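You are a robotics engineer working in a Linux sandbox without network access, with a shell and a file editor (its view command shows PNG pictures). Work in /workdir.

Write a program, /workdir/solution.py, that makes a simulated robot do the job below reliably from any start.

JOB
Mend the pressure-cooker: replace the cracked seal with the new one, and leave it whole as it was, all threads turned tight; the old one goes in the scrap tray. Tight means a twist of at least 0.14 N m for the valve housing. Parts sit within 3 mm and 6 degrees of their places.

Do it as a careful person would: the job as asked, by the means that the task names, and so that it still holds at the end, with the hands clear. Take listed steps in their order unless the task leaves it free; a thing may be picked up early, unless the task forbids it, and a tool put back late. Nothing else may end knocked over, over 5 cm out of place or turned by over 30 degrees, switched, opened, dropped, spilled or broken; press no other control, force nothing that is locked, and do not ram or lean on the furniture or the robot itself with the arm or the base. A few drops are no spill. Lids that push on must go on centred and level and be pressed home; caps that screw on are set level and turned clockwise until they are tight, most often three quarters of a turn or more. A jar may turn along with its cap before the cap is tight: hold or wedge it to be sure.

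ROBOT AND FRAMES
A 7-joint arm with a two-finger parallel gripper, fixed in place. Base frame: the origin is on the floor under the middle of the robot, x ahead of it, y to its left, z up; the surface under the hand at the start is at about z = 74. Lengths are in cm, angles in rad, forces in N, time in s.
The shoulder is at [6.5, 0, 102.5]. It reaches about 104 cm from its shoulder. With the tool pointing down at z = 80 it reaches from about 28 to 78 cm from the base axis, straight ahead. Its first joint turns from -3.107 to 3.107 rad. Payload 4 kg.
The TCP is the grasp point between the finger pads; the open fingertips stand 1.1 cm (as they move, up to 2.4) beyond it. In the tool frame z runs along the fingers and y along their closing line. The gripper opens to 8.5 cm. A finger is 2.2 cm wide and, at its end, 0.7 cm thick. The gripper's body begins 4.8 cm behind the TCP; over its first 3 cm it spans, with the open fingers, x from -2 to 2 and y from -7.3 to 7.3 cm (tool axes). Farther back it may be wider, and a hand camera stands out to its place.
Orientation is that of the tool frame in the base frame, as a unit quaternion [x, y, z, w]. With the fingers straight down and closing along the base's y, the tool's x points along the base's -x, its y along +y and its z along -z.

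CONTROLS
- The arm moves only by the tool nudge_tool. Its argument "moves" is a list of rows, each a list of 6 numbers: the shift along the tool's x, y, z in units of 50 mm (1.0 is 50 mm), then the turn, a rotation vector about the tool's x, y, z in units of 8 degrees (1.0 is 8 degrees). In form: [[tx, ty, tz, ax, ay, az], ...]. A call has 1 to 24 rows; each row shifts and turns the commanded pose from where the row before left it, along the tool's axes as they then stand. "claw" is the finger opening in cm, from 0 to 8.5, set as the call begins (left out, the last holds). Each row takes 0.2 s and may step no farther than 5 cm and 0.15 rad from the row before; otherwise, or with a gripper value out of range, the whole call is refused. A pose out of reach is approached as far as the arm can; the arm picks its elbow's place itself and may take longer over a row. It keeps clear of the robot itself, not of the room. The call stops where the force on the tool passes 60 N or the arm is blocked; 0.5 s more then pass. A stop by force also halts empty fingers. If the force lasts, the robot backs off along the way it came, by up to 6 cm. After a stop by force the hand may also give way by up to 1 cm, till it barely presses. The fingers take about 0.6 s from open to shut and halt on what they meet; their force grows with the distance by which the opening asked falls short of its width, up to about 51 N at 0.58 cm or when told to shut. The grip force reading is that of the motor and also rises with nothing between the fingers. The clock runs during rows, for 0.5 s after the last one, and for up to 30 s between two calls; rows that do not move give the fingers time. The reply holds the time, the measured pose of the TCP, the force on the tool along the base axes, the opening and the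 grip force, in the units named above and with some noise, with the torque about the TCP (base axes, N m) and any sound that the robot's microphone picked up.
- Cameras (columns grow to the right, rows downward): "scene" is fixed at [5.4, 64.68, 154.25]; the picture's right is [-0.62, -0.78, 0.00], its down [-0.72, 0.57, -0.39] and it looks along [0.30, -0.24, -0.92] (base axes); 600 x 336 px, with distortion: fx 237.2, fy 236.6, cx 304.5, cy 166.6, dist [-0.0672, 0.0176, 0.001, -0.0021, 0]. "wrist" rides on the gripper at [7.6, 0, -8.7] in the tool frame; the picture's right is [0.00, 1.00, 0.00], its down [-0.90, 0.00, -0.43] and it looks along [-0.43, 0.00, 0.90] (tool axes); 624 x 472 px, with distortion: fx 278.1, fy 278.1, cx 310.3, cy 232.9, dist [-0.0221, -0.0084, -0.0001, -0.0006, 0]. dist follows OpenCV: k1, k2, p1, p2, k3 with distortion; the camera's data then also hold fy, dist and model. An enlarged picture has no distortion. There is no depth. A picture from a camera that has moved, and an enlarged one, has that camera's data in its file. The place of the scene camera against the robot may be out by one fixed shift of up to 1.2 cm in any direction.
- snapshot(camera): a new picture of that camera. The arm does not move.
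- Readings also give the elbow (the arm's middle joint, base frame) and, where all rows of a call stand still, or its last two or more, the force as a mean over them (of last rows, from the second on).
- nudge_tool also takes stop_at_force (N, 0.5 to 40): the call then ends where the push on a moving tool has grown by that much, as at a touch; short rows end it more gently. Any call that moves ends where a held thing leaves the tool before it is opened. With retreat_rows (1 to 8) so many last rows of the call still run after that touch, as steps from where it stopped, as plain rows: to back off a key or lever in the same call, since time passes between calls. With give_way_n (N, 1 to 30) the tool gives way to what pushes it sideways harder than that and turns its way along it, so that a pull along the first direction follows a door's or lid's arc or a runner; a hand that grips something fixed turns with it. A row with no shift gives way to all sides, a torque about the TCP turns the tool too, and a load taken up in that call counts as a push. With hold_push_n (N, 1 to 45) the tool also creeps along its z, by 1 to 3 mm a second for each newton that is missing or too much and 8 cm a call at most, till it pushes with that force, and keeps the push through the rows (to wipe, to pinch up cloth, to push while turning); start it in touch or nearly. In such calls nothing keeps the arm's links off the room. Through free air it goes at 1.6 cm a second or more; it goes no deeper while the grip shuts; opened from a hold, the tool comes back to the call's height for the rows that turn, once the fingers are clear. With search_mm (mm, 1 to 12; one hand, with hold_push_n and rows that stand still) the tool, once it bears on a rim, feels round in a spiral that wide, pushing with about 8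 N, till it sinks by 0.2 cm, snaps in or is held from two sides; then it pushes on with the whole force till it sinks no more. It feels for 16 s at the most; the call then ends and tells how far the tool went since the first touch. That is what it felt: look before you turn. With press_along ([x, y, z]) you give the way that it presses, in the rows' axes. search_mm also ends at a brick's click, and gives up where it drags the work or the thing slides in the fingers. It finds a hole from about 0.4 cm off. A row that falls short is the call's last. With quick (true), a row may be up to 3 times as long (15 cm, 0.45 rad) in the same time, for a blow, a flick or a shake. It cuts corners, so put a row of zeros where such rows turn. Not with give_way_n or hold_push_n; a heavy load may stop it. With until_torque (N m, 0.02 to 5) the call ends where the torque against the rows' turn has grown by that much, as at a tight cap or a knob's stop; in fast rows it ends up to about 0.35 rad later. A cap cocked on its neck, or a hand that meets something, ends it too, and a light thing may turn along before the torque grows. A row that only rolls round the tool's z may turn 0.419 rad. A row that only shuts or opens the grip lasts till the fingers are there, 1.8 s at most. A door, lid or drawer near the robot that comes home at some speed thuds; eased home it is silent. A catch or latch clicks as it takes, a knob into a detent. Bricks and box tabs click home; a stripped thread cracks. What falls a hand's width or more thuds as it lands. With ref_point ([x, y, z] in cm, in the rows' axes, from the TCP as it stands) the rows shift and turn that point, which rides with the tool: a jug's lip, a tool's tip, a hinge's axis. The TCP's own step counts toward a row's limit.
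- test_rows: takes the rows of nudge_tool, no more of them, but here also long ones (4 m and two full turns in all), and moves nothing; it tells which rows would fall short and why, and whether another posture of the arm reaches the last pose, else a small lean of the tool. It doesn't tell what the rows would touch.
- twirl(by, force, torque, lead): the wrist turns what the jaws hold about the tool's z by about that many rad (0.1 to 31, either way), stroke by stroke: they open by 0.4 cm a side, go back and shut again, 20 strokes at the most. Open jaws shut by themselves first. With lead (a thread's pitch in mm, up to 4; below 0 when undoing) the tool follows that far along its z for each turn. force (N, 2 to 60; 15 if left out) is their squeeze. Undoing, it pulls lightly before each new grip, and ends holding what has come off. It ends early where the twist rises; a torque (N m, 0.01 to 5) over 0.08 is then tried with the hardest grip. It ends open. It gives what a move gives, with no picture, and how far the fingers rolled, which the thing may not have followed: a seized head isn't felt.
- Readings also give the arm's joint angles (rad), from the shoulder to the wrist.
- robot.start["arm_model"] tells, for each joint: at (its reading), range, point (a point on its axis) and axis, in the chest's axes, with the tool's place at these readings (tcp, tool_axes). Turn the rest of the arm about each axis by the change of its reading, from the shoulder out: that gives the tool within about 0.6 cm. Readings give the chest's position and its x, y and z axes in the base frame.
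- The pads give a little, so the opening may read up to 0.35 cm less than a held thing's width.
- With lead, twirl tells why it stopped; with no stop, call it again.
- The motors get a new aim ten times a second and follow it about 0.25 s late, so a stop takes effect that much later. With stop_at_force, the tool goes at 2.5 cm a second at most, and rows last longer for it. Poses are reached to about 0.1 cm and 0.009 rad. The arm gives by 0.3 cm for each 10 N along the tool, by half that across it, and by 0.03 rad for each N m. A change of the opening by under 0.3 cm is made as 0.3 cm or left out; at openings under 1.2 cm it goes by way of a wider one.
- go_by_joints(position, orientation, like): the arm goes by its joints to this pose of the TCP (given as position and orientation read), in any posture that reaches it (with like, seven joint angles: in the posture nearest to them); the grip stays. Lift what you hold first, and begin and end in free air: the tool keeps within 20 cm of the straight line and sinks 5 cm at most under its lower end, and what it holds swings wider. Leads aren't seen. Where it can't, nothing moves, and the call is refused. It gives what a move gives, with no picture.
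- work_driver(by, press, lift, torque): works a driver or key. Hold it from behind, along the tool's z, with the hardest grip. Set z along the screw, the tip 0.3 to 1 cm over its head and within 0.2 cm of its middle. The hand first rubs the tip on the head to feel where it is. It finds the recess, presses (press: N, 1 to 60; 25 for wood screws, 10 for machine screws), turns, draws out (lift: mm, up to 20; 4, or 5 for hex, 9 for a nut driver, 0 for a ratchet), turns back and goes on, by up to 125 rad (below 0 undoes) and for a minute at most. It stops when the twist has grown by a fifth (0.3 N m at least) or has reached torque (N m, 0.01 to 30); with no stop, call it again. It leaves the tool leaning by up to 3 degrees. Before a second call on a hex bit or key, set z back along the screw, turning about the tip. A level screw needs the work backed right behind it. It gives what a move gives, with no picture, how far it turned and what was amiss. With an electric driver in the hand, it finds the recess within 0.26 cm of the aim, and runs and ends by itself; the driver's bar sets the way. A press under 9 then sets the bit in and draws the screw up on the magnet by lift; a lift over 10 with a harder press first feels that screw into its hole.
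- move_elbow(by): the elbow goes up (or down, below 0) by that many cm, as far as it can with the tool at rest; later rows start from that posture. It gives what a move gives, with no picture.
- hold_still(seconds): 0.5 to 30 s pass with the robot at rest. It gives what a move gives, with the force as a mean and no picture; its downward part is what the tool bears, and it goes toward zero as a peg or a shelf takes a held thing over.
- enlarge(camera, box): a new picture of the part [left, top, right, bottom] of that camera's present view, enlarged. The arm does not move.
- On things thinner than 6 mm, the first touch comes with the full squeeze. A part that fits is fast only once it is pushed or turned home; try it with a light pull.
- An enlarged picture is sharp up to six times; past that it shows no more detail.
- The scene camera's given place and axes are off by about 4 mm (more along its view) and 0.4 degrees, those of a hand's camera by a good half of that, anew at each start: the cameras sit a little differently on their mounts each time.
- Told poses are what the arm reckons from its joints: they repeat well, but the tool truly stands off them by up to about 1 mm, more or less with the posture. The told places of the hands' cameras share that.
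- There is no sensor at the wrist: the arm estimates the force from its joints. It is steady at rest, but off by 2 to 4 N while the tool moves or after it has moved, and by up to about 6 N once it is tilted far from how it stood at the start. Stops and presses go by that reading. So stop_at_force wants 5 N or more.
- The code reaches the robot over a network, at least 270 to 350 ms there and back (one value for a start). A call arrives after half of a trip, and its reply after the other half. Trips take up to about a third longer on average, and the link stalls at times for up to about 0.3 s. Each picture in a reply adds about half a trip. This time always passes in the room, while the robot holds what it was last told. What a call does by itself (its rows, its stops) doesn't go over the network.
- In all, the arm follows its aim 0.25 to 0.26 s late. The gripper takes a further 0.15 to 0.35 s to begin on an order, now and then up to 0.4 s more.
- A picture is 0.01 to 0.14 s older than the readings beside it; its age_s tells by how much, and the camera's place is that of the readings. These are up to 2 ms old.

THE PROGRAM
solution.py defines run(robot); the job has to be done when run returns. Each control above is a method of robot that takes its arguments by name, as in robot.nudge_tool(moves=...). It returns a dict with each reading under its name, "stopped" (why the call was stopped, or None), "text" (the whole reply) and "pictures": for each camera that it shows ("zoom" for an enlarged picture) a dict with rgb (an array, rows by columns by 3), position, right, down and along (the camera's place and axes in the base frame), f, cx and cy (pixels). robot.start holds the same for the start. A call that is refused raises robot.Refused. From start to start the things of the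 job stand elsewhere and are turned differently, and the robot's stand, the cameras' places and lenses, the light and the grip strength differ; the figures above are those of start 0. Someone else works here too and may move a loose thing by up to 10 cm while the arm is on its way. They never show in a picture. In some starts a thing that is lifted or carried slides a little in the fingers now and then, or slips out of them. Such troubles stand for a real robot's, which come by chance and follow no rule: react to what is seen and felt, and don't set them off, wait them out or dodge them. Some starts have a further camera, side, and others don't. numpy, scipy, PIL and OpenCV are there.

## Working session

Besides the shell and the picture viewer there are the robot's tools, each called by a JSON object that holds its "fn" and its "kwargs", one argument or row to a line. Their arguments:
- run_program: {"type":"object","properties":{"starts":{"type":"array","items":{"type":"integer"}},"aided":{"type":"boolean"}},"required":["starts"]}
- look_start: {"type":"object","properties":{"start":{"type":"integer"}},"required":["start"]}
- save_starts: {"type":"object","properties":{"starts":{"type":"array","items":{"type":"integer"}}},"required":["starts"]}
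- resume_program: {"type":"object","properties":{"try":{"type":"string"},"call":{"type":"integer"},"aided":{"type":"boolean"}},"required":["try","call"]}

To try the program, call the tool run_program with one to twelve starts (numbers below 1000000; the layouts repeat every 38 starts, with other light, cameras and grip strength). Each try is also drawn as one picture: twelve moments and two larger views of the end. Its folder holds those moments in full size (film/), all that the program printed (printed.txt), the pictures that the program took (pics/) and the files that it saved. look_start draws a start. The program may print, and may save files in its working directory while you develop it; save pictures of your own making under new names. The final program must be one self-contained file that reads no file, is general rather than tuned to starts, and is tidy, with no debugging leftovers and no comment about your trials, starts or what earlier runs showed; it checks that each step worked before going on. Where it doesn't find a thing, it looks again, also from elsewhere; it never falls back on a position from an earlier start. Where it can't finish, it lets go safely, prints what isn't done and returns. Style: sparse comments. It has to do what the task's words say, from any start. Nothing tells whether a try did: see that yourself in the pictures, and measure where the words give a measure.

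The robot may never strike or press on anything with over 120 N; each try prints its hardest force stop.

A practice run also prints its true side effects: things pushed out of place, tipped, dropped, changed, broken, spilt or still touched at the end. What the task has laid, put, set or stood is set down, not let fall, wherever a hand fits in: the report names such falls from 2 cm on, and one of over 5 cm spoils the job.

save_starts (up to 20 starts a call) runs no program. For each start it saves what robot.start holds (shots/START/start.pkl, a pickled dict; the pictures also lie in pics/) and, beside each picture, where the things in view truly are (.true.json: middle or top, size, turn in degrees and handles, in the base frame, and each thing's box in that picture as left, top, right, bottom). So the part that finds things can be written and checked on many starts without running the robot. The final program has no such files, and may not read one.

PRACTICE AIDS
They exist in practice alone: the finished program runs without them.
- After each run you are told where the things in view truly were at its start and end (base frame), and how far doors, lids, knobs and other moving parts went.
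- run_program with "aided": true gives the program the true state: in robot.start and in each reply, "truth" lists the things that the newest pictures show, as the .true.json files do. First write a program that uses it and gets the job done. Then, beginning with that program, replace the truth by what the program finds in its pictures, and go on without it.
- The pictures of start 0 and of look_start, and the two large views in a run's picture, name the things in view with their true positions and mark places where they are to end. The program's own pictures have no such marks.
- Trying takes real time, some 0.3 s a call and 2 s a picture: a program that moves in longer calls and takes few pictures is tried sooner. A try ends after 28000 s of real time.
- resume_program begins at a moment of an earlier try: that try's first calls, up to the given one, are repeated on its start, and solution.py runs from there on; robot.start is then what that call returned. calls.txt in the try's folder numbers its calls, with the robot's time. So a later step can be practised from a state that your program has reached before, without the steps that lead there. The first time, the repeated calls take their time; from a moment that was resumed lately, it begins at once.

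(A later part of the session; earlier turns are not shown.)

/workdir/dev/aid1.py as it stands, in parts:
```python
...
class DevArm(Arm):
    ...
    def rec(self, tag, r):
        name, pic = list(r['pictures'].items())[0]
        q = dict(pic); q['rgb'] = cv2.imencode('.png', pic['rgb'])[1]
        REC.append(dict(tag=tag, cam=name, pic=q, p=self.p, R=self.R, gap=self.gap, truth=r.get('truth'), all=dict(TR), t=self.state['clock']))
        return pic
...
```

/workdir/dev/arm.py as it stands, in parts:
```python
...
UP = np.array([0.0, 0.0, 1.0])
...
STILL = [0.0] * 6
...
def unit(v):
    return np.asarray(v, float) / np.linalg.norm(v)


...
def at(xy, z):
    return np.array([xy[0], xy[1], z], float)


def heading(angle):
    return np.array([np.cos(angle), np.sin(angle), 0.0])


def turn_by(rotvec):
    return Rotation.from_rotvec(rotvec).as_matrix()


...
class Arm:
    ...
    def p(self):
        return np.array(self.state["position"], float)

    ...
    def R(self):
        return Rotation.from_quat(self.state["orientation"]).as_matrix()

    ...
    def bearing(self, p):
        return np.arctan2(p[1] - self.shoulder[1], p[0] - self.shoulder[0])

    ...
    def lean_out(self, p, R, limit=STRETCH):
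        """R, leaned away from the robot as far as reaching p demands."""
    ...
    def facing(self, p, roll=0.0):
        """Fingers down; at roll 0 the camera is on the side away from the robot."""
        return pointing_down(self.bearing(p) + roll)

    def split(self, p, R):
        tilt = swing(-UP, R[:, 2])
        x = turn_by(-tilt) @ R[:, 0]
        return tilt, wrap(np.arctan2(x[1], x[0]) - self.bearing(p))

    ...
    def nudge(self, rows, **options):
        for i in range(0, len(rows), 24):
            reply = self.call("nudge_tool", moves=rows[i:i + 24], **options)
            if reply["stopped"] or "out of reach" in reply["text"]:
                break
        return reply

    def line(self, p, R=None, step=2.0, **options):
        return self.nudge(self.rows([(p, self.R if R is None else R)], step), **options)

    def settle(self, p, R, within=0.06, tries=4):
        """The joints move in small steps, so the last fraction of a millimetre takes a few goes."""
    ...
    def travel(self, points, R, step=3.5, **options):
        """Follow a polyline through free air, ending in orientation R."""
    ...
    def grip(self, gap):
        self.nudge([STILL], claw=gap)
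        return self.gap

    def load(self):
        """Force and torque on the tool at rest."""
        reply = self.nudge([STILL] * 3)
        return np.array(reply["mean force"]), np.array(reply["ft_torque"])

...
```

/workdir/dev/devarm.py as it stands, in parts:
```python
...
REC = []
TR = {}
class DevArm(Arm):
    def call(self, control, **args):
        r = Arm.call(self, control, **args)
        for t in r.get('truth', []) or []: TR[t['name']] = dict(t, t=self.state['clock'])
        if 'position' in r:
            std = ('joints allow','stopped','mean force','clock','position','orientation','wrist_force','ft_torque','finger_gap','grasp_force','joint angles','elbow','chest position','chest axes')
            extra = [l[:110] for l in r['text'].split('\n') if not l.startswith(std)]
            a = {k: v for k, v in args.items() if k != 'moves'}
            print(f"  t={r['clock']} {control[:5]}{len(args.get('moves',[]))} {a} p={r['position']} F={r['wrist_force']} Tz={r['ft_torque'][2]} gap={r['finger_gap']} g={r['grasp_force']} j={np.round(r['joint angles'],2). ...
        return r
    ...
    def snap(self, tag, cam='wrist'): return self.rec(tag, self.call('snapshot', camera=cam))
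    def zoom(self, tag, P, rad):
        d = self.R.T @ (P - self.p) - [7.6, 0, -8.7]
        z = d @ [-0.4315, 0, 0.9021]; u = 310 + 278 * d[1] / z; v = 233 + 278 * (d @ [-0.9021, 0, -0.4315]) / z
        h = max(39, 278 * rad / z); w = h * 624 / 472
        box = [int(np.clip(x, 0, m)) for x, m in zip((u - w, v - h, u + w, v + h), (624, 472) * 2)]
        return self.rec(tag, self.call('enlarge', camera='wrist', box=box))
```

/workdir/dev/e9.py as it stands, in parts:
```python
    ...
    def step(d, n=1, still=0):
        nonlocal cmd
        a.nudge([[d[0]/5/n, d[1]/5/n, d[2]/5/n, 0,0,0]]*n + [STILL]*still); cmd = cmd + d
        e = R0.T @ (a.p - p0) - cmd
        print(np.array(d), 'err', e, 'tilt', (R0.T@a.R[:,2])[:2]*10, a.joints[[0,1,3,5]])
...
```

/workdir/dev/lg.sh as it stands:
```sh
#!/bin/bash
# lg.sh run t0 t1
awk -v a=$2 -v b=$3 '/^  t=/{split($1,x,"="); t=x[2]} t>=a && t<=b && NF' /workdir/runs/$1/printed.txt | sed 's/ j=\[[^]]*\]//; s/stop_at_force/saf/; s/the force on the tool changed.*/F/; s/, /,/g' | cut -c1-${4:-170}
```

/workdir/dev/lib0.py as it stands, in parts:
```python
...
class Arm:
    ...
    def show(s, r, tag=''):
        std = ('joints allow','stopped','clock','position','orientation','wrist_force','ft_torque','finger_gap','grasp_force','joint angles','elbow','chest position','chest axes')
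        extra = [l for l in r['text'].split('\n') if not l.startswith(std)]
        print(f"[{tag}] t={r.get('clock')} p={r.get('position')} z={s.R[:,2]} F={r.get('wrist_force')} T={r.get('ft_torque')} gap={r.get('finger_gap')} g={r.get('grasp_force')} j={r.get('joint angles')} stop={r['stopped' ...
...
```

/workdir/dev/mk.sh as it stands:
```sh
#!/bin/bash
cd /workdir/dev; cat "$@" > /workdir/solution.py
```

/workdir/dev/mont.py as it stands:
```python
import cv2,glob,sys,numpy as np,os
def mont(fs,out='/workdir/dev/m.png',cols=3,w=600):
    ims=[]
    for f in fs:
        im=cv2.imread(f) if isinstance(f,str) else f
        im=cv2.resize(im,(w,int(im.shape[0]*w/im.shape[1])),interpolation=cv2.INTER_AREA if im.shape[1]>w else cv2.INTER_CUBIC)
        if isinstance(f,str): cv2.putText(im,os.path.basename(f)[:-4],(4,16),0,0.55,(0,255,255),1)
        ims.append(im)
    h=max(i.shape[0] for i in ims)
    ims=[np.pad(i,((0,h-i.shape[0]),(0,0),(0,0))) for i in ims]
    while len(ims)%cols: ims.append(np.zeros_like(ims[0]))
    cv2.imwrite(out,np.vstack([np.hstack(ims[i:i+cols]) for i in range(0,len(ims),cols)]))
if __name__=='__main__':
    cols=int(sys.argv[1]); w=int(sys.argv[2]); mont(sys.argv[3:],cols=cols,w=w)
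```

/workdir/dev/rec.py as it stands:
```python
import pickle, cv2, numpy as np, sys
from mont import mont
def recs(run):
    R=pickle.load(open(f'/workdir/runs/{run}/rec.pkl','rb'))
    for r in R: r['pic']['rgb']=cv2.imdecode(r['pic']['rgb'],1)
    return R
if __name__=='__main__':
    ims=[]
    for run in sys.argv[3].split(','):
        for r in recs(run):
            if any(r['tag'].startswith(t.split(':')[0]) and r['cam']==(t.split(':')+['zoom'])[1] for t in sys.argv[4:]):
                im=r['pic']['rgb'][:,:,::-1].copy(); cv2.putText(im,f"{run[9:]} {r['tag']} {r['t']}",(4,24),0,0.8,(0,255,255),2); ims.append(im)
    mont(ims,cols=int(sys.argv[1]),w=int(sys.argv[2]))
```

View /workdir/dev/m.png

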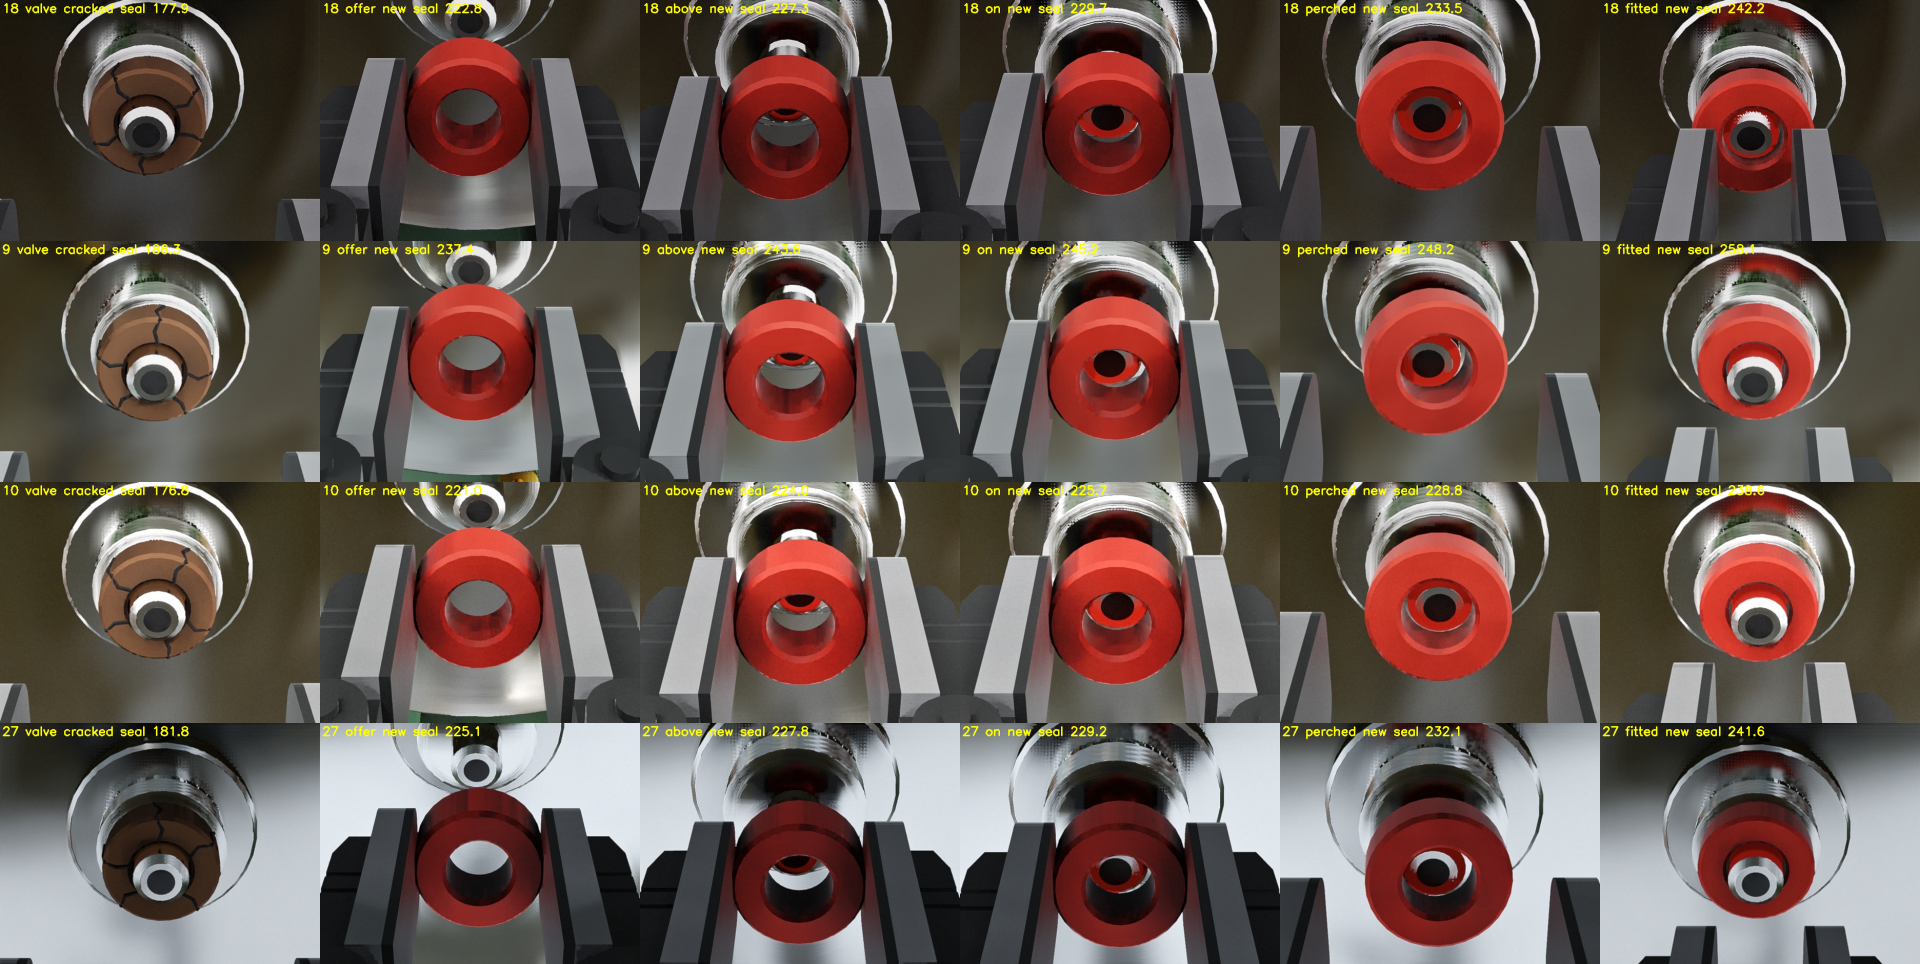

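```bash
cd /workdir; grep -E " (233.5|242.2) s" runs/019_start18/calls.txt; grep -E " (19[3-9]\.[0-9]) s" runs/019_start23/calls.txt; cd dev; python3 - <<'EOF'
s=open('devarm.py').read()
s=s.replace("TR = {}\n","TR = {}\nLOG = open('log.txt', 'w')\ndef log(*a): print(*a, file=LOG, flush=True)\n",1).replace('            print(f"  t=','            log(f"  t=').replace("(r['stopped'] or '')[:60]","(r['stopped'] or '')[:200]")
open('devarm.py','w').write(s)
EOF
sed -i 's#/printed.txt#/log.txt#' lg.sh
cat > e12.py <<'EOF'
def run(robot):
    a = DevArm(robot); np.set_printoptions(precision=2, suppress=True)
    H = np.array([52.9, -47.0, 0]); R = a.facing(H)
    def st(tag):
        r = a.zoom(tag, at(H, 89.5), 2.2); t = TR['new seal']; return t['centre'], t['tilt']
    def up(R):
        for k in range(3):
            if a.p[2] < 93: a.line(at(H, 93.4), R)
        a.settle(at(H, 93.2), R)
    try:
        for inward in (0.15, 0.3, 0.5):
            up(R); a.line(at(H, 92.4), step=0.3); f0 = a.load()[0]
            for k in range(5):
                a.nudge([[-inward * 0.25 / 5, 0, 0.25 / 5, 0, 0, 0], STILL, STILL]); print(inward, k, a.p[2], R.T @ a.state['wrist_force'], st('p'))
            up(R); s = st('after'); print('after', s)
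            if s[0][2] < 88.8: break
    finally: pickle.dump(REC, open('rec.pkl', 'wb'))
EOF
./mk.sh arm.py devarm.py e12.py
```

```text
141 233.5 s nudge_tool
147 242.2 s nudge_tool
100 193.8 s nudge_tool
101 194.2 s snapshot
102 194.7 s enlarge
103 196.4 s nudge_tool
104 196.8 s enlarge
105 199.0 s nudge_tool
```

{"fn": "resume_program", "kwargs": {
  "try": "019_start18",
  "call": 147,
  "aided": true
}}

```text
start 18: the program ran to its end; ended at 299 s after 55 calls; force stops 0; side effects: none; picture: runs/020_start18/film.png
truly, at the start (base frame, cm): pressure cooker middle [55.7, -42.9, 81.7], turned 56.0 degrees; new seal middle [29.2, -60.0, 74.4], turned 60.0 degrees; steam hood middle [53.0, -47.0, 89.2], turned 56.0 degrees; cooker scrap top [35.9, -71.1, 74.4], turned 110.0 degrees
truly, at the end (base frame, cm): pressure cooker middle [55.7, -42.8, 81.7], turned 56.0 degrees; new seal middle [52.9, -47.0, 89.0], turned 89.0 degrees; valve plunger middle [32.0, -47.0, 76.0], turned 41.0 degrees; valve housing middle [44.0, -27.9, 76.0], turned 172.0 degrees; steam hood middle [35.0, -36.1, 76.6], turned 50.0 degrees; cracked seal middle [36.1, -71.5, 74.8], turned 44.0 degrees; cooker scrap top [35.9, -71.1, 74.4], turned 110.0 degrees; leaflet middle [66.2, -77.6, 87.3], turned -129.0 degrees; scrap tray middle [35.9, -71.1, 75.3], turned 110.0 degrees
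0.15 0 92.21 [-0.28  0.71 -2.7 ] ([52.9, -47.0, 89.2], 9)
0.15 1 92.08 [ 0.92 -0.21 -4.3 ] ([52.9, -47.0, 89.2], 5)
0.15 2 92.02 [ 0.49 -0.64 -7.3 ] ([52.9, -47.0, 89.2], 2)
0.15 3 91.99 [ -1.34  -0.63 -10.  ] ([52.9, -47.0, 89.2], 1)
0.15 4 91.86 [  0.35   0.21 -11.2 ] ([52.9, -47.0, 89.0], 0)
after ([52.9, -47.0, 89.0], 0)
0.3 0 92.19 [ 0.14  0.14 -1.2 ] ([52.9, -47.0, 89.0], 0)
0.3 1 91.92 [ 0.78 -0.07 -0.9 ] ([52.9, -47.0, 89.0], 0)
0.3 2 91.84 [ 0.78  0.21 -5.4 ] ([52.9, -47.0, 89.0], 0)
0.3 3 91.84 [-0.07  0.35 -7.7 ] ([52.9, -47.0, 89.0], 0)
0.3 4 91.84 [  1.56   0.42 -10.7 ] ([52.9, -47.0, 89.0], 0)
after ([52.9, -47.0, 89.0], 0)
0.5 0 92.16 [ 1.13 -0.43 -1.  ] ([52.9, -47.0, 89.0], 0)
0.5 1 91.95 [0.5  0.78 0.5 ] ([52.9, -47.0, 89.0], 0)
0.5 2 91.85 [ 1.06  1.62 -3.6 ] ([52.9, -47.0, 89.0], 0)
0.5 3 91.84 [ 0.78  0.78 -5.5 ] ([52.9, -47.0, 89.0], 0)
0.5 4 91.83 [ 0.85  0.71 -8.8 ] ([52.9, -47.0, 89.0], 0)
after ([52.9, -47.0, 89.0], 1)
```

```bash
cd /workdir/dev
cat > e13.py <<'EOF'
def run(robot):
    a = DevArm(robot); np.set_printoptions(precision=2, suppress=True)
    H = np.array([25.2, 64.3, 0]); out = heading(a.bearing(H))
    def leaned(l): return turn_by(heading(a.bearing(H) - np.pi / 2) * l) @ a.facing(H)
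    def pull(tag, n=12):
        z0 = a.p[2]; f0 = a.load()[0]; o = []
        for k in range(n):
            r = a.nudge([[*(a.R.T @ UP * 0.25 / 5), 0, 0, 0], STILL, STILL]); f = np.array(r['wrist_force']) - f0
            o.append(f"{a.p[2] - z0:.2f}:{f[2]:.0f},{f @ out:.0f}")
            if r['stopped'] or a.p[2] - z0 > 0.7: break
        print(tag, 'f0', f0, ' '.join(o), r['stopped'])
    R = leaned(0.35); p = at(H, 88.35) - R[:, 2] * 2.3
    a.line(p + 3 * UP, R); a.line(p, R); a.settle(p, R); a.zoom('a', at(H, 88.7), 2.5); a.grip(0); a.zoom('a', at(H, 88.7), 2.5)
    pull('seal')
    a.line(at(p, 94), R); a.zoom('a', a.p + 2 * R[:, 2], 2.5); print(TR['cracked seal'], TR['pressure cooker'])
    P = np.array([54.2, 54.9, 79]); a.travel([at(H, 96), at(P, 96), P], a.lean_out(P, a.facing(P))); a.grip(3)
    a.travel([at(P, 96), at(H, 96)], R)
    for l in (0, 0.2, 0.35, 0.55):
        a.snap('x'); H = np.array(TR['pressure cooker']['centre']) - 5 * heading(np.radians(TR['pressure cooker']['yaw'])); print(H)
        R = leaned(l); p = at(H, 88.3 + 0.7 * l) - R[:, 2] * 2.4
        a.line(at(p, 94), R); a.line(p, R); a.settle(p, R); a.grip(0); pull(f'nozzle {l} {a.gap}', 10)
        a.line(p - UP * 0.5, R, stop_at_force=20); a.grip(3); a.line(at(p, 94), R)
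    pickle.dump(REC, open('rec.pkl', 'wb'))
EOF
./mk.sh arm.py devarm.py e13.py
```

```text
(no output)
```

{"fn": "resume_program", "kwargs": {
  "try": "019_start23",
  "call": 102,
  "aided": true
}}

```text
start 23: the program ran to its end; ended at 330 s after 88 calls; force stops 0; side effects: none; picture: runs/021_start23/film.png
truly, at the start (base frame, cm): pressure cooker middle [25.4, 69.3, 81.7], turned 88.0 degrees; new seal middle [52.9, 43.2, 74.4], turned 110.0 degrees; valve plunger middle [25.2, 64.3, 91.1], turned 88.0 degrees; steam hood middle [25.2, 64.3, 89.2], turned 88.0 degrees; cooker scrap top [54.2, 54.9, 74.4], turned -42.0 degrees
truly, at the end (base frame, cm): pressure cooker middle [25.9, 69.7, 81.8], turned 85.0 degrees; new seal middle [52.9, 43.2, 74.4], turned 110.0 degrees; valve plunger middle [30.9, 44.0, 76.0], turned 75.0 degrees; valve housing middle [8.0, 52.0, 76.0], turned -152.0 degrees; steam hood middle [3.9, 64.1, 76.6], turned 105.0 degrees; cracked seal middle [54.0, 54.7, 74.8], turned 60.0 degrees; cooker scrap top [54.2, 54.9, 74.4], turned -42.0 degrees; scrap tray middle [54.2, 54.9, 75.3], turned -42.0 degrees; leaflet middle [60.6, 83.5, 87.3], turned -48.0 degrees
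seal f0 [0.34 0.12 0.48] 0.00:-5,0 0.00:-10,-0 0.04:-14,-0 0.22:-15,-1 0.55:-16,-2 0.75:-15,-2 None
{'name': 'cracked seal', 'centre': [25.2, 64.3, 92.6], 'size': [2.6, 2.5, 0.9], 'yaw': 87.0, 'tilt': 1, 'foot_top_z': [92.1, 93.1], 't': 213.1} {'name': 'pressure cooker', 'centre': [25.4, 69.3, 81.8], 'size': [37.0, 21.4, 15.5], 'yaw': 88.0, 'tilt': 0, 'foot_top_z': [74.0, 89.5], 't': 213.1}
[25.23 64.3  81.8 ]
nozzle 0 1.2 f0 [ 0.06 -1.3  -0.33] 0.00:-5,0 0.00:-12,-0 0.00:-13,1 0.00:-14,2 0.00:-13,0 -0.02:-13,3 -0.01:-14,2 0.00:-14,2 0.00:-14,3 0.01:-13,3 None
[25.24 64.21 81.8 ]
nozzle 0.2 1.2 f0 [ 0.98 -1.08 -1.72] 0.00:-5,1 0.00:-10,-0 0.00:-14,0 0.01:-18,0 0.02:-18,1 0.02:-18,1 0.03:-17,2 0.00:-18,1 0.01:-18,1 0.05:-18,1 None
[25.25 64.41 81.8 ]
nozzle 0.35 1.16 f0 [ 2.17  0.07 -0.02] 0.00:-4,0 0.00:-12,-0 0.01:-15,-1 0.01:-18,-0 0.06:-20,-1 0.17:-21,-0 0.28:-21,1 0.31:-21,1 0.42:-21,-0 0.49:-21,-2 None
[25.45 64.71 81.8 ]
nozzle 0.55 1.16 f0 [ 0.1  -0.34 -0.22] 0.00:-3,1 0.00:-5,3 0.01:-9,4 0.02:-11,3 0.09:-20,-0 0.18:-21,-0 0.42:-23,-0 0.66:-22,1 2.21:-21,-0 None
```

```bash
cd /workdir/dev
python3 - <<'EOF'
from rec import *
ims=[]
R=recs('019_start14')
for t in ['calib','around valve valve housing','around valve valve plunger','bare','around valve plunger','around valve housing','offer valve plunger','offer valve housing','offer steam hood']:
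    r=[r for r in R if r['tag']==t and r['cam']=='zoom'][0]; ims.append(r['pic']['rgb'][:,:,::-1].copy())
print({k:v for k,v in r['pic'].items() if k!='rgb'}, r['pic']['rgb'].shape)
mont(ims,cols=3,w=640)
EOF
```

```text
{'position': array([ 42.76,  66.01, 105.94]), 'right': array([ 0.8736, -0.4866, -0.0036]), 'down': array([-0.438 , -0.7894,  0.4301]), 'along': array([-0.2122, -0.3742, -0.9028]), 'f': 606.1, 'cx': 313.3, 'cy': 59.0, 'age_s': 0.029} (471, 624, 3)
```

View /workdir/dev/m.png

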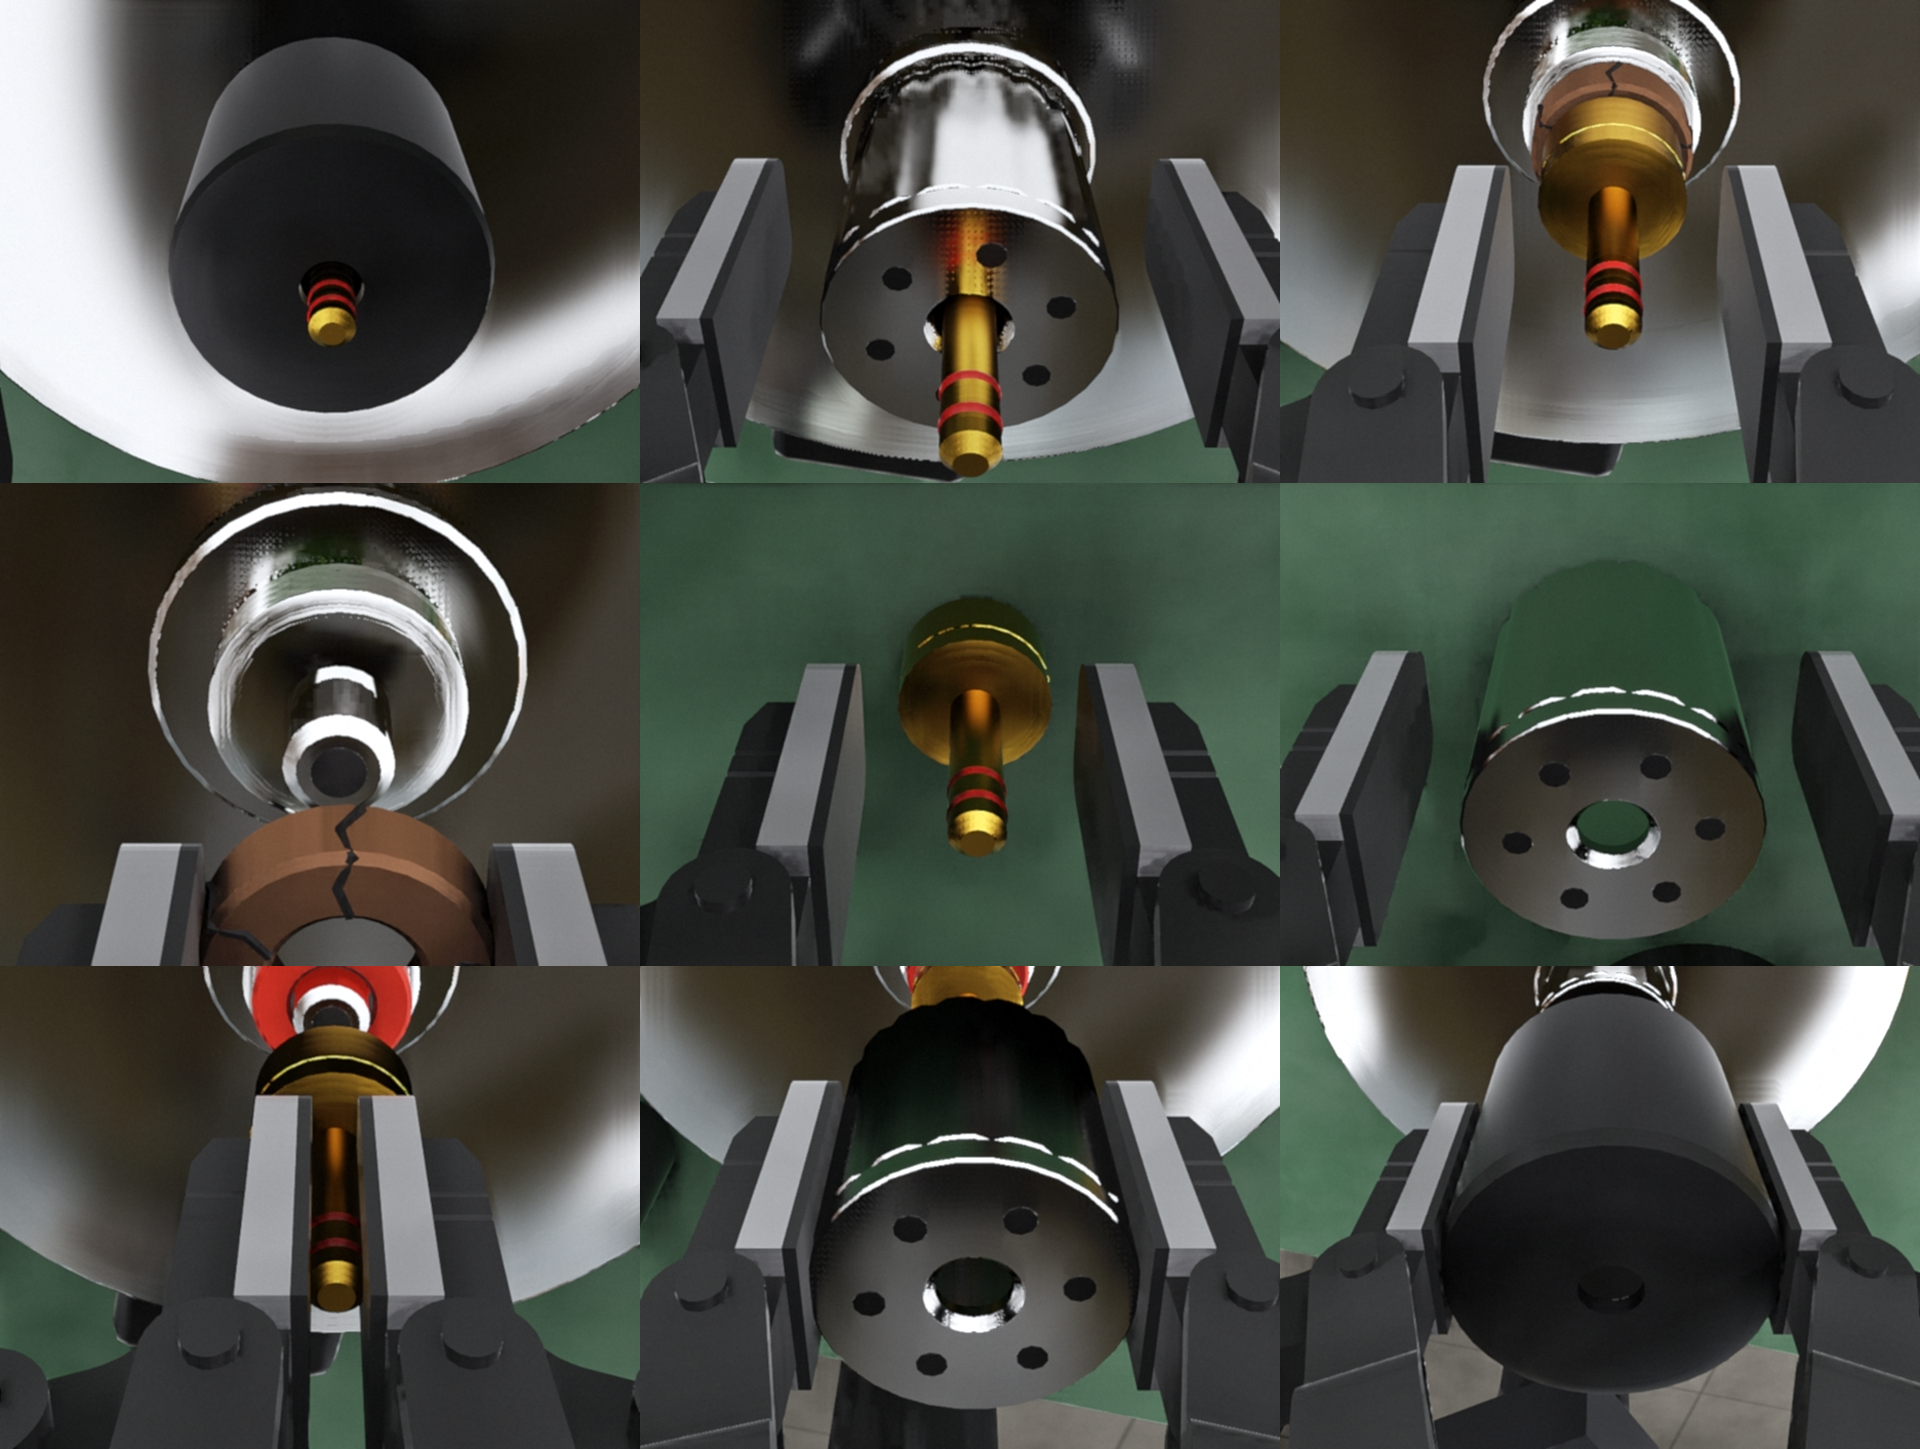

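```bash
cd /workdir/dev; cat > see.py <<'EOF'


class View:
    """A picture with its camera."""

    def __init__(self, picture, shift=0.0):
        self.rgb = np.ascontiguousarray(picture["rgb"], np.uint8)
        self.eye = np.array(picture["position"], float) + shift
        self.axes = np.array([picture[k] for k in ("right", "down", "along")], float)
        self.focal = np.array([picture["f"], picture.get("fy", picture["f"])], float)
        self.middle = np.array([picture["cx"], picture["cy"]], float)
        self.dist = picture.get("dist")
        self.size = np.array(self.rgb.shape[1::-1])
        self.fields = {}

    def project(self, points):
        local = (points - self.eye) @ self.axes.T
        xy = local[..., :2] / np.maximum(local[..., 2:], 1e-3)
        if self.dist is not None:
            k1, k2, p1, p2, k3 = self.dist
            x, y = xy[..., 0], xy[..., 1]
            r2 = np.minimum(x * x + y * y, 3.0)
            scale = 1 + r2 * (k1 + r2 * (k2 + r2 * k3))
            bend = np.where(r2 < 3.0, 1.0, 0.0)
            xy = np.stack([x * scale + bend * (2 * p1 * x * y + p2 * (r2 + 2 * x * x)),
                           y * scale + bend * (2 * p2 * x * y + p1 * (r2 + 2 * y * y))], -1)
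        return self.middle + self.focal * xy

    def sample(self, image, pixels):
        flat = np.clip(pixels, -9, 9999).astype(np.float32).reshape(-1, pixels.shape[-2], 2)
        return cv2.remap(image, flat, None, cv2.INTER_LINEAR).reshape(pixels.shape[:-1] + image.shape[2:])

    def shows(self, points):
        pixels = self.project(points)
        return np.all((pixels > 2) & (pixels < self.size - 3), -1)

    def pixels_per_cm(self, point):
        return self.focal[0] / max((point - self.eye) @ self.axes[2], 1.0)

    def field(self, level):
        """Edge directions as doubled angles, made independent of contrast."""
        if level not in self.fields:
            image = self.rgb.astype(np.float32)
            for _ in range(level):
                image = cv2.pyrDown(image)
            image = cv2.GaussianBlur(image, (0, 0), 0.7 if level else 1.0)
            gx, gy = (cv2.Scharr(image, -1, *d, scale=1 / 32) for d in ((1, 0), (0, 1)))
            xx, yy, xy = (gx * gx).sum(-1), (gy * gy).sum(-1), (gx * gy).sum(-1)
            energy = cv2.GaussianBlur(xx + yy, (0, 0), 2.0)
            floor = 3 * np.percentile(energy, 30) + 0.6 * 2 ** level
            field = np.dstack([xx - yy, 2 * xy]) / (0.5 * (energy + xx + yy) + floor)[..., None]
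            self.fields[level] = cv2.GaussianBlur(field.astype(np.float32), (0, 0), 0.6)
        return self.fields[level]

    def edge_match(self, points, tangents, grain):
        """Per point, about 1 where the picture has an edge along the tangent; grain is in cm."""
        density = self.pixels_per_cm(points.reshape(-1, 3)[::97].mean(0))
        level = int(np.clip(np.round(np.log2(density * grain)), 0, 4))
        pixels = self.project(points)
        dx, dy = np.moveaxis(self.project(points + 0.01 * tangents) - pixels, -1, 0)
        found = self.sample(self.field(level), pixels / 2 ** level)
        return (found[..., 0] * (dy * dy - dx * dx) - found[..., 1] * 2 * dx * dy) / (dx * dx + dy * dy + 1e-12)


class Pose:
    """Where a turned part is: the middle of its foot and its axis."""

    def __init__(self, foot, axis=UP, score=0.0):
        self.foot, self.axis, self.score = np.array(foot, float), unit(axis), score

    def point(self, height):
        return self.foot + height * self.axis

    @property
    def tilt(self):
        return np.arccos(np.clip(self.axis[2], -1, 1))


class Shape:
    """A solid of revolution, given as rings (inner radius, outer radius, from, to) and the rims that show."""

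    def __init__(self, rings, rims):
        self.rings, self.rims = np.array(rings, float), np.array(rims, float)
        self.radius, self.height = self.rings[:, 1].max(), self.rings[:, 3].max()

    def carrying(self, other, height):
        return Shape([*self.rings, *(other.rings + [0, 0, height, height])],
                     [*self.rims, *(other.rims + [0, height])])

    def holds(self, pose, points, skin=0.04):
        h = (points - pose.foot) @ pose.axis
        r = np.linalg.norm(points - pose.foot - h[..., None] * pose.axis, axis=-1)
        inside = np.zeros(h.shape, bool)
        for r0, r1, h0, h1 in self.rings:
            inside |= (r >= r0 + skin * (r0 > 0)) & (r < r1 - skin) & (h > h0 + 0.01) & (h < h1 - 0.01)
        return inside

    def outline(self, pose, eye, count=240, hidden=None):
        """Points and tangents of the edges that the eye can see."""
        sight = eye - pose.foot
        side = unit(np.cross(pose.axis, sight) + 1e-9)
        front = np.cross(side, pose.axis)
        spacing = (2 * np.pi * np.sqrt(self.rims[:, 0] * self.radius).sum() + 2 * self.height) / count
        points, tangents = [], []
        for r, h in self.rims:
            n = int(2 * np.pi * np.sqrt(r * self.radius) / spacing) + 2
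            angle = (np.arange(n)[:, None] + 0.5) * 2 * np.pi / n
            points.append(pose.point(h) + r * (np.cos(angle) * front + np.sin(angle) * side))
            tangents.append(np.cos(angle) * side - np.sin(angle) * front)
        for _, r, h0, h1 in self.rings:
            h = np.arange(h0 + spacing / 2, h1, spacing)[:, None]
            cosine = r / max(sight @ front, 1e-6)
            for sign in (-1, 1) if cosine < 0.8 else ():
                points.append(pose.point(h) + r * (cosine * front + sign * np.sqrt(1 - cosine ** 2) * side))
                tangents.append(0 * h + pose.axis)
        points, tangents = np.concatenate(points), np.concatenate(tangents)
        rays = (eye - points) / np.linalg.norm(eye - points, axis=1, keepdims=True)
        way = points + np.geomspace(0.08, 7.0, 26)[:, None, None] * rays
        covered = self.holds(pose, way)
        if hidden:
            covered |= hidden(way)
        seen = ~covered.any(0)
        return points[seen], tangents[seen]


def scan(view, shape, pose, shifts, grain, hidden=None, count=120):
    """How well the shape fits the picture at each of these shifts from the pose."""
    points, tangents = shape.outline(pose, view.eye, count, hidden)
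    if len(points) < 8:
        return np.zeros(len(shifts))
    return np.concatenate([view.edge_match(points + shifts[i:i + 2000, None], tangents, grain).mean(1)
                           for i in range(0, len(shifts), 2000)])


def refine(view, shape, pose, slack, hidden=None, grains=(0.08, 0.04, 0.02)):
    """Best fit near a pose. Each row of slack is a shift and a turn by which the pose may well be off."""
    rng, slack = np.random.default_rng(0), np.array(slack, float)
    pivot, n = pose.point(shape.height / 2), len(slack)
    mean, cover = np.zeros(n), np.eye(n)

    def moved(step):
        turn = turn_by(step[3:])
        return Pose(pivot + step[:3] + turn @ (pose.foot - pivot), turn @ pose.axis)

    best = pose
    for grain in grains:
        points, tangents = shape.outline(best, view.eye, 300, hidden)
        if len(points) < 20:
            return Pose(pose.foot, pose.axis)
        now = mean @ slack
        back = turn_by(now[3:])
        points, tangents = (points - pivot - now[:3]) @ back, tangents @ back
        for _ in range(6):
            tries = mean + rng.standard_normal((160, n)) @ np.linalg.cholesky(cover + 1e-9 * np.eye(n)).T
            tries[0] = mean
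            steps = tries @ slack
            turns = turn_by(steps[:, 3:]).transpose(0, 2, 1)
            scores = view.edge_match(points @ turns + pivot + steps[:, None, :3], tangents @ turns, grain).mean(1)
            top = np.argsort(0.004 * (tries ** 2).sum(1) - scores)[:20]
            weights = np.log(21 / np.arange(1, 21))
            weights /= weights.sum()
            off = tries[top] - mean
            cover = 0.15 * cover + 0.85 * (weights * off.T) @ off
            mean = mean + weights @ off
        best = moved(mean @ slack)
        best.score = scores[top[0]]
        cover = 2 * cover
    return best


def leeway(across, up=0.0, tilt=0.0):
    return [row for row in np.diag([across, across, up, tilt, tilt, 0.0]) if row.any()]
EOF
cat > data.py <<'EOF'
import pickle, glob, cv2, numpy as np, sys
from mont import mont
def lib(*fs):
    g={}; exec(''.join(open('/workdir/dev/'+f).read() for f in fs), g); return g
RUNS=[f.split('/')[-2] for f in sorted(glob.glob('/workdir/runs/01[489]_start*/rec.pkl'))]
_c={}
def recs(run):
    if run not in _c: _c[run]=pickle.load(open(f'/workdir/runs/{run}/rec.pkl','rb'))
    return _c[run]
def get(run,tag,cam='zoom'):
    out=[]
    for r in recs(run):
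        if r['tag']==tag and r['cam']==cam:
            r=dict(r); r['pic']=dict(r['pic'],rgb=cv2.imdecode(r['pic']['rgb'],1)); out.append(r)
    return out
HT={'steam hood':5.3,'valve housing':4.0,'valve plunger':4.1,'cracked seal':0.9,'new seal':0.9}
def foot(r,n):
    t=r['all'][n]; return np.array(t['centre'],float)-[0,0,HT[n]/2]
def draw(view,shape,pose,hidden=None,txt='',im=None,col=(0,255,255)):
    if im is None: im=view.rgb[:,:,::-1].copy()
    p,t=shape.outline(pose,view.eye,400,hidden)
    for u in view.project(p): cv2.circle(im,tuple(int(x) for x in np.clip(u,-999,9999)*8),9,col,-1,cv2.LINE_AA,3)
    cv2.putText(im,txt,(4,24),0,0.8,(0,255,255),2); return im
EOF
cat > t1.py <<'EOF'
from data import *
import time
globals().update(lib('arm.py','see.py'))
HOOD=Shape([(0,2.66,0,5.18),(0.53,2.54,5.18,5.3)],[(2.66,0),(2.66,5.18),(2.54,5.3),(0.53,5.3)])
HOUSING=Shape([(0,1.96,0,3.6),(0.45,1.92,3.6,3.9),(0.6,1.83,3.9,4.0)],[(1.96,0),(1.92,3.9),(1.83,4.0),(0.6,4.0),(0.45,3.85)])
PLUNGER=Shape([(0,1.1,0,1.0),(0,0.34,1.0,3.98),(0,0.22,3.98,4.1)],[(1.1,0),(1.1,1.0),(0.34,3.98),(0.22,4.1)])
SEAL=Shape([(0.58,1.265,0,0.8),(0.68,1.165,0.8,0.9)],[(1.265,0.05),(1.265,0.8),(1.165,0.9),(0.68,0.9),(0.58,0.8),(0.58,0.05)])
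ims=[]
for run in RUNS[2:6]:
  for tag,n,S in (('calib','steam hood',HOOD),('pick steam hood','steam hood',HOOD),('pick valve housing','valve housing',HOUSING),('pick valve plunger','valve plunger',PLUNGER),('pick new seal','new seal',SEAL)):
    r=get(run,tag)[0]; v=View(r['pic']); t=time.time(); f=foot(r,n)
    p=refine(v,S,Pose(f),leeway(0.2,0.2),grains=(0.15,0.08,0.04,0.02))
    print(run,tag,np.round(r['R'].T@(p.foot-f),2),round(p.score,2),round(time.time()-t,2)); ims.append(draw(v,S,p))
mont(ims,cols=5,w=390)
EOF
python3 t1.py
```

```text
018_start10 calib [ 0.12 -0.11 -0.17] 0.72 0.12Traceback (most recent call last):
  File "/workdir/dev/t1.py", line 11, in <module>
    r=get(run,tag)[0]; v=View(r['pic']); t=time.time(); f=foot(r,n)
      ~~~~~~~~~~~~^^^
IndexError: list index out of range
```

View /workdir/dev/m.png

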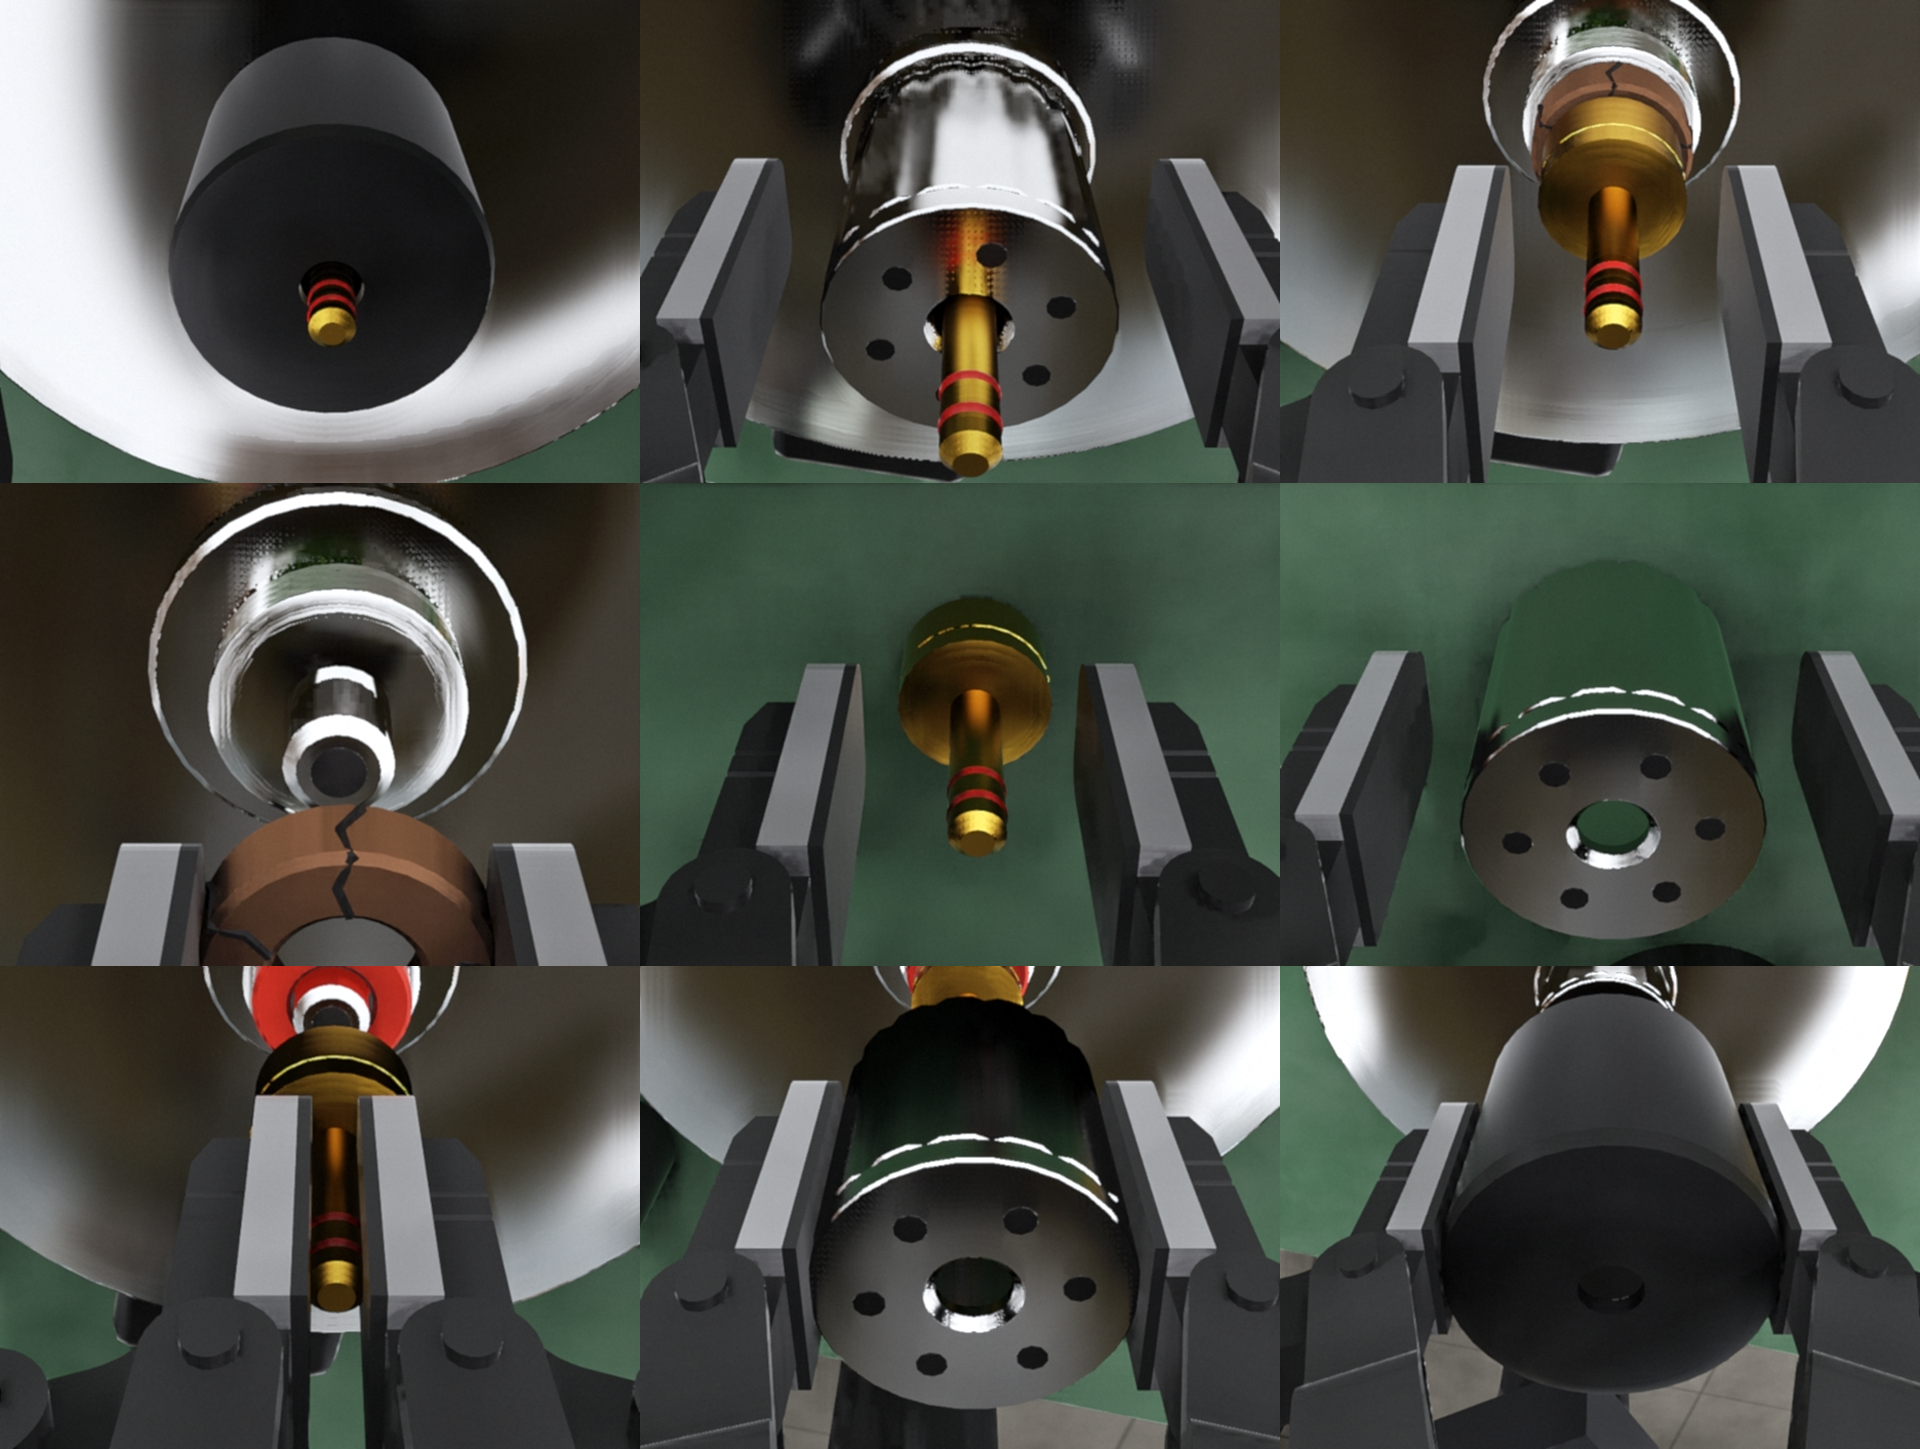

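```bash
cd /workdir/dev; cat > t2.py <<'EOF'
from data import *
import time
globals().update(lib('arm.py','see.py'))
HOOD=Shape([(0,2.66,0,5.18),(0.53,2.54,5.18,5.3)],[(2.66,0),(2.66,5.18),(2.54,5.3),(0.53,5.3)])
D={}
for run in RUNS:
    rs=get(run,'calib'); A=[];b=[]; ps=[]
    for r in rs:
        p=refine(View(r['pic']),HOOD,Pose(at(foot(r,'steam hood'),86.5)),leeway(0.2,0.2),grains=(0.15,0.08,0.04,0.02,0.02)); ps.append(p)
        A.append(np.hstack([-r['R'],np.eye(3)[:,:2]])); b.append(p.foot-[0,0,86.5])
    A=np.vstack(A); b=np.concatenate(b); x=np.linalg.lstsq(A,b,rcond=None)[0]
    D[run]=x[:3]; print(run,np.round(x[:3],2),'pos err',np.round(x[3:]-foot(r,'steam hood')[:2],2),'res',np.round(np.abs(A@x-b).max(),3),[round(p.score,2) for p in ps])
print(np.mean(list(D.values()),0),np.std(list(D.values()),0)); pickle.dump(D,open('delta.pkl','wb'))
EOF
python3 t2.py
```

```text
014_start1 [ 0.04 -0.1   0.13] pos err [ 0.06 -0.06] res 0.016 [np.float64(0.7), np.float64(0.7), np.float64(0.78)]
014_start2 [-0.05  0.14  0.27] pos err [ 0.1  -0.05] res 0.032 [np.float64(0.74), np.float64(0.69), np.float64(0.8)]
018_start10 [-0.14  0.1   0.21] pos err [ 0.01 -0.  ] res 0.026 [np.float64(0.72), np.float64(0.78), np.float64(0.81)]
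018_start11 [-0.28 -0.09  0.67] pos err [-0.04  0.1 ] res 0.012 [np.float64(0.73), np.float64(0.7), np.float64(0.78)]
018_start15 [-0.08 -0.05 -0.  ] pos err [0.13 0.  ] res 0.027 [np.float64(0.7), np.float64(0.68), np.float64(0.78)]Traceback (most recent call last):
  File "/workdir/dev/t2.py", line 11, in <module>
    A=np.vstack(A); b=np.concatenate(b); x=np.linalg.lstsq(A,b,rcond=None)[0]
    return _nx.concatenate(arrs, 0, dtype=dtype, casting=casting)
           ~~~~~~~~~~~~~~~^^^^^^^^^^^^^^^^^^^^^^^^^^^^^^^^^^^^^^^
ValueError: need at least one array to concatenate
```

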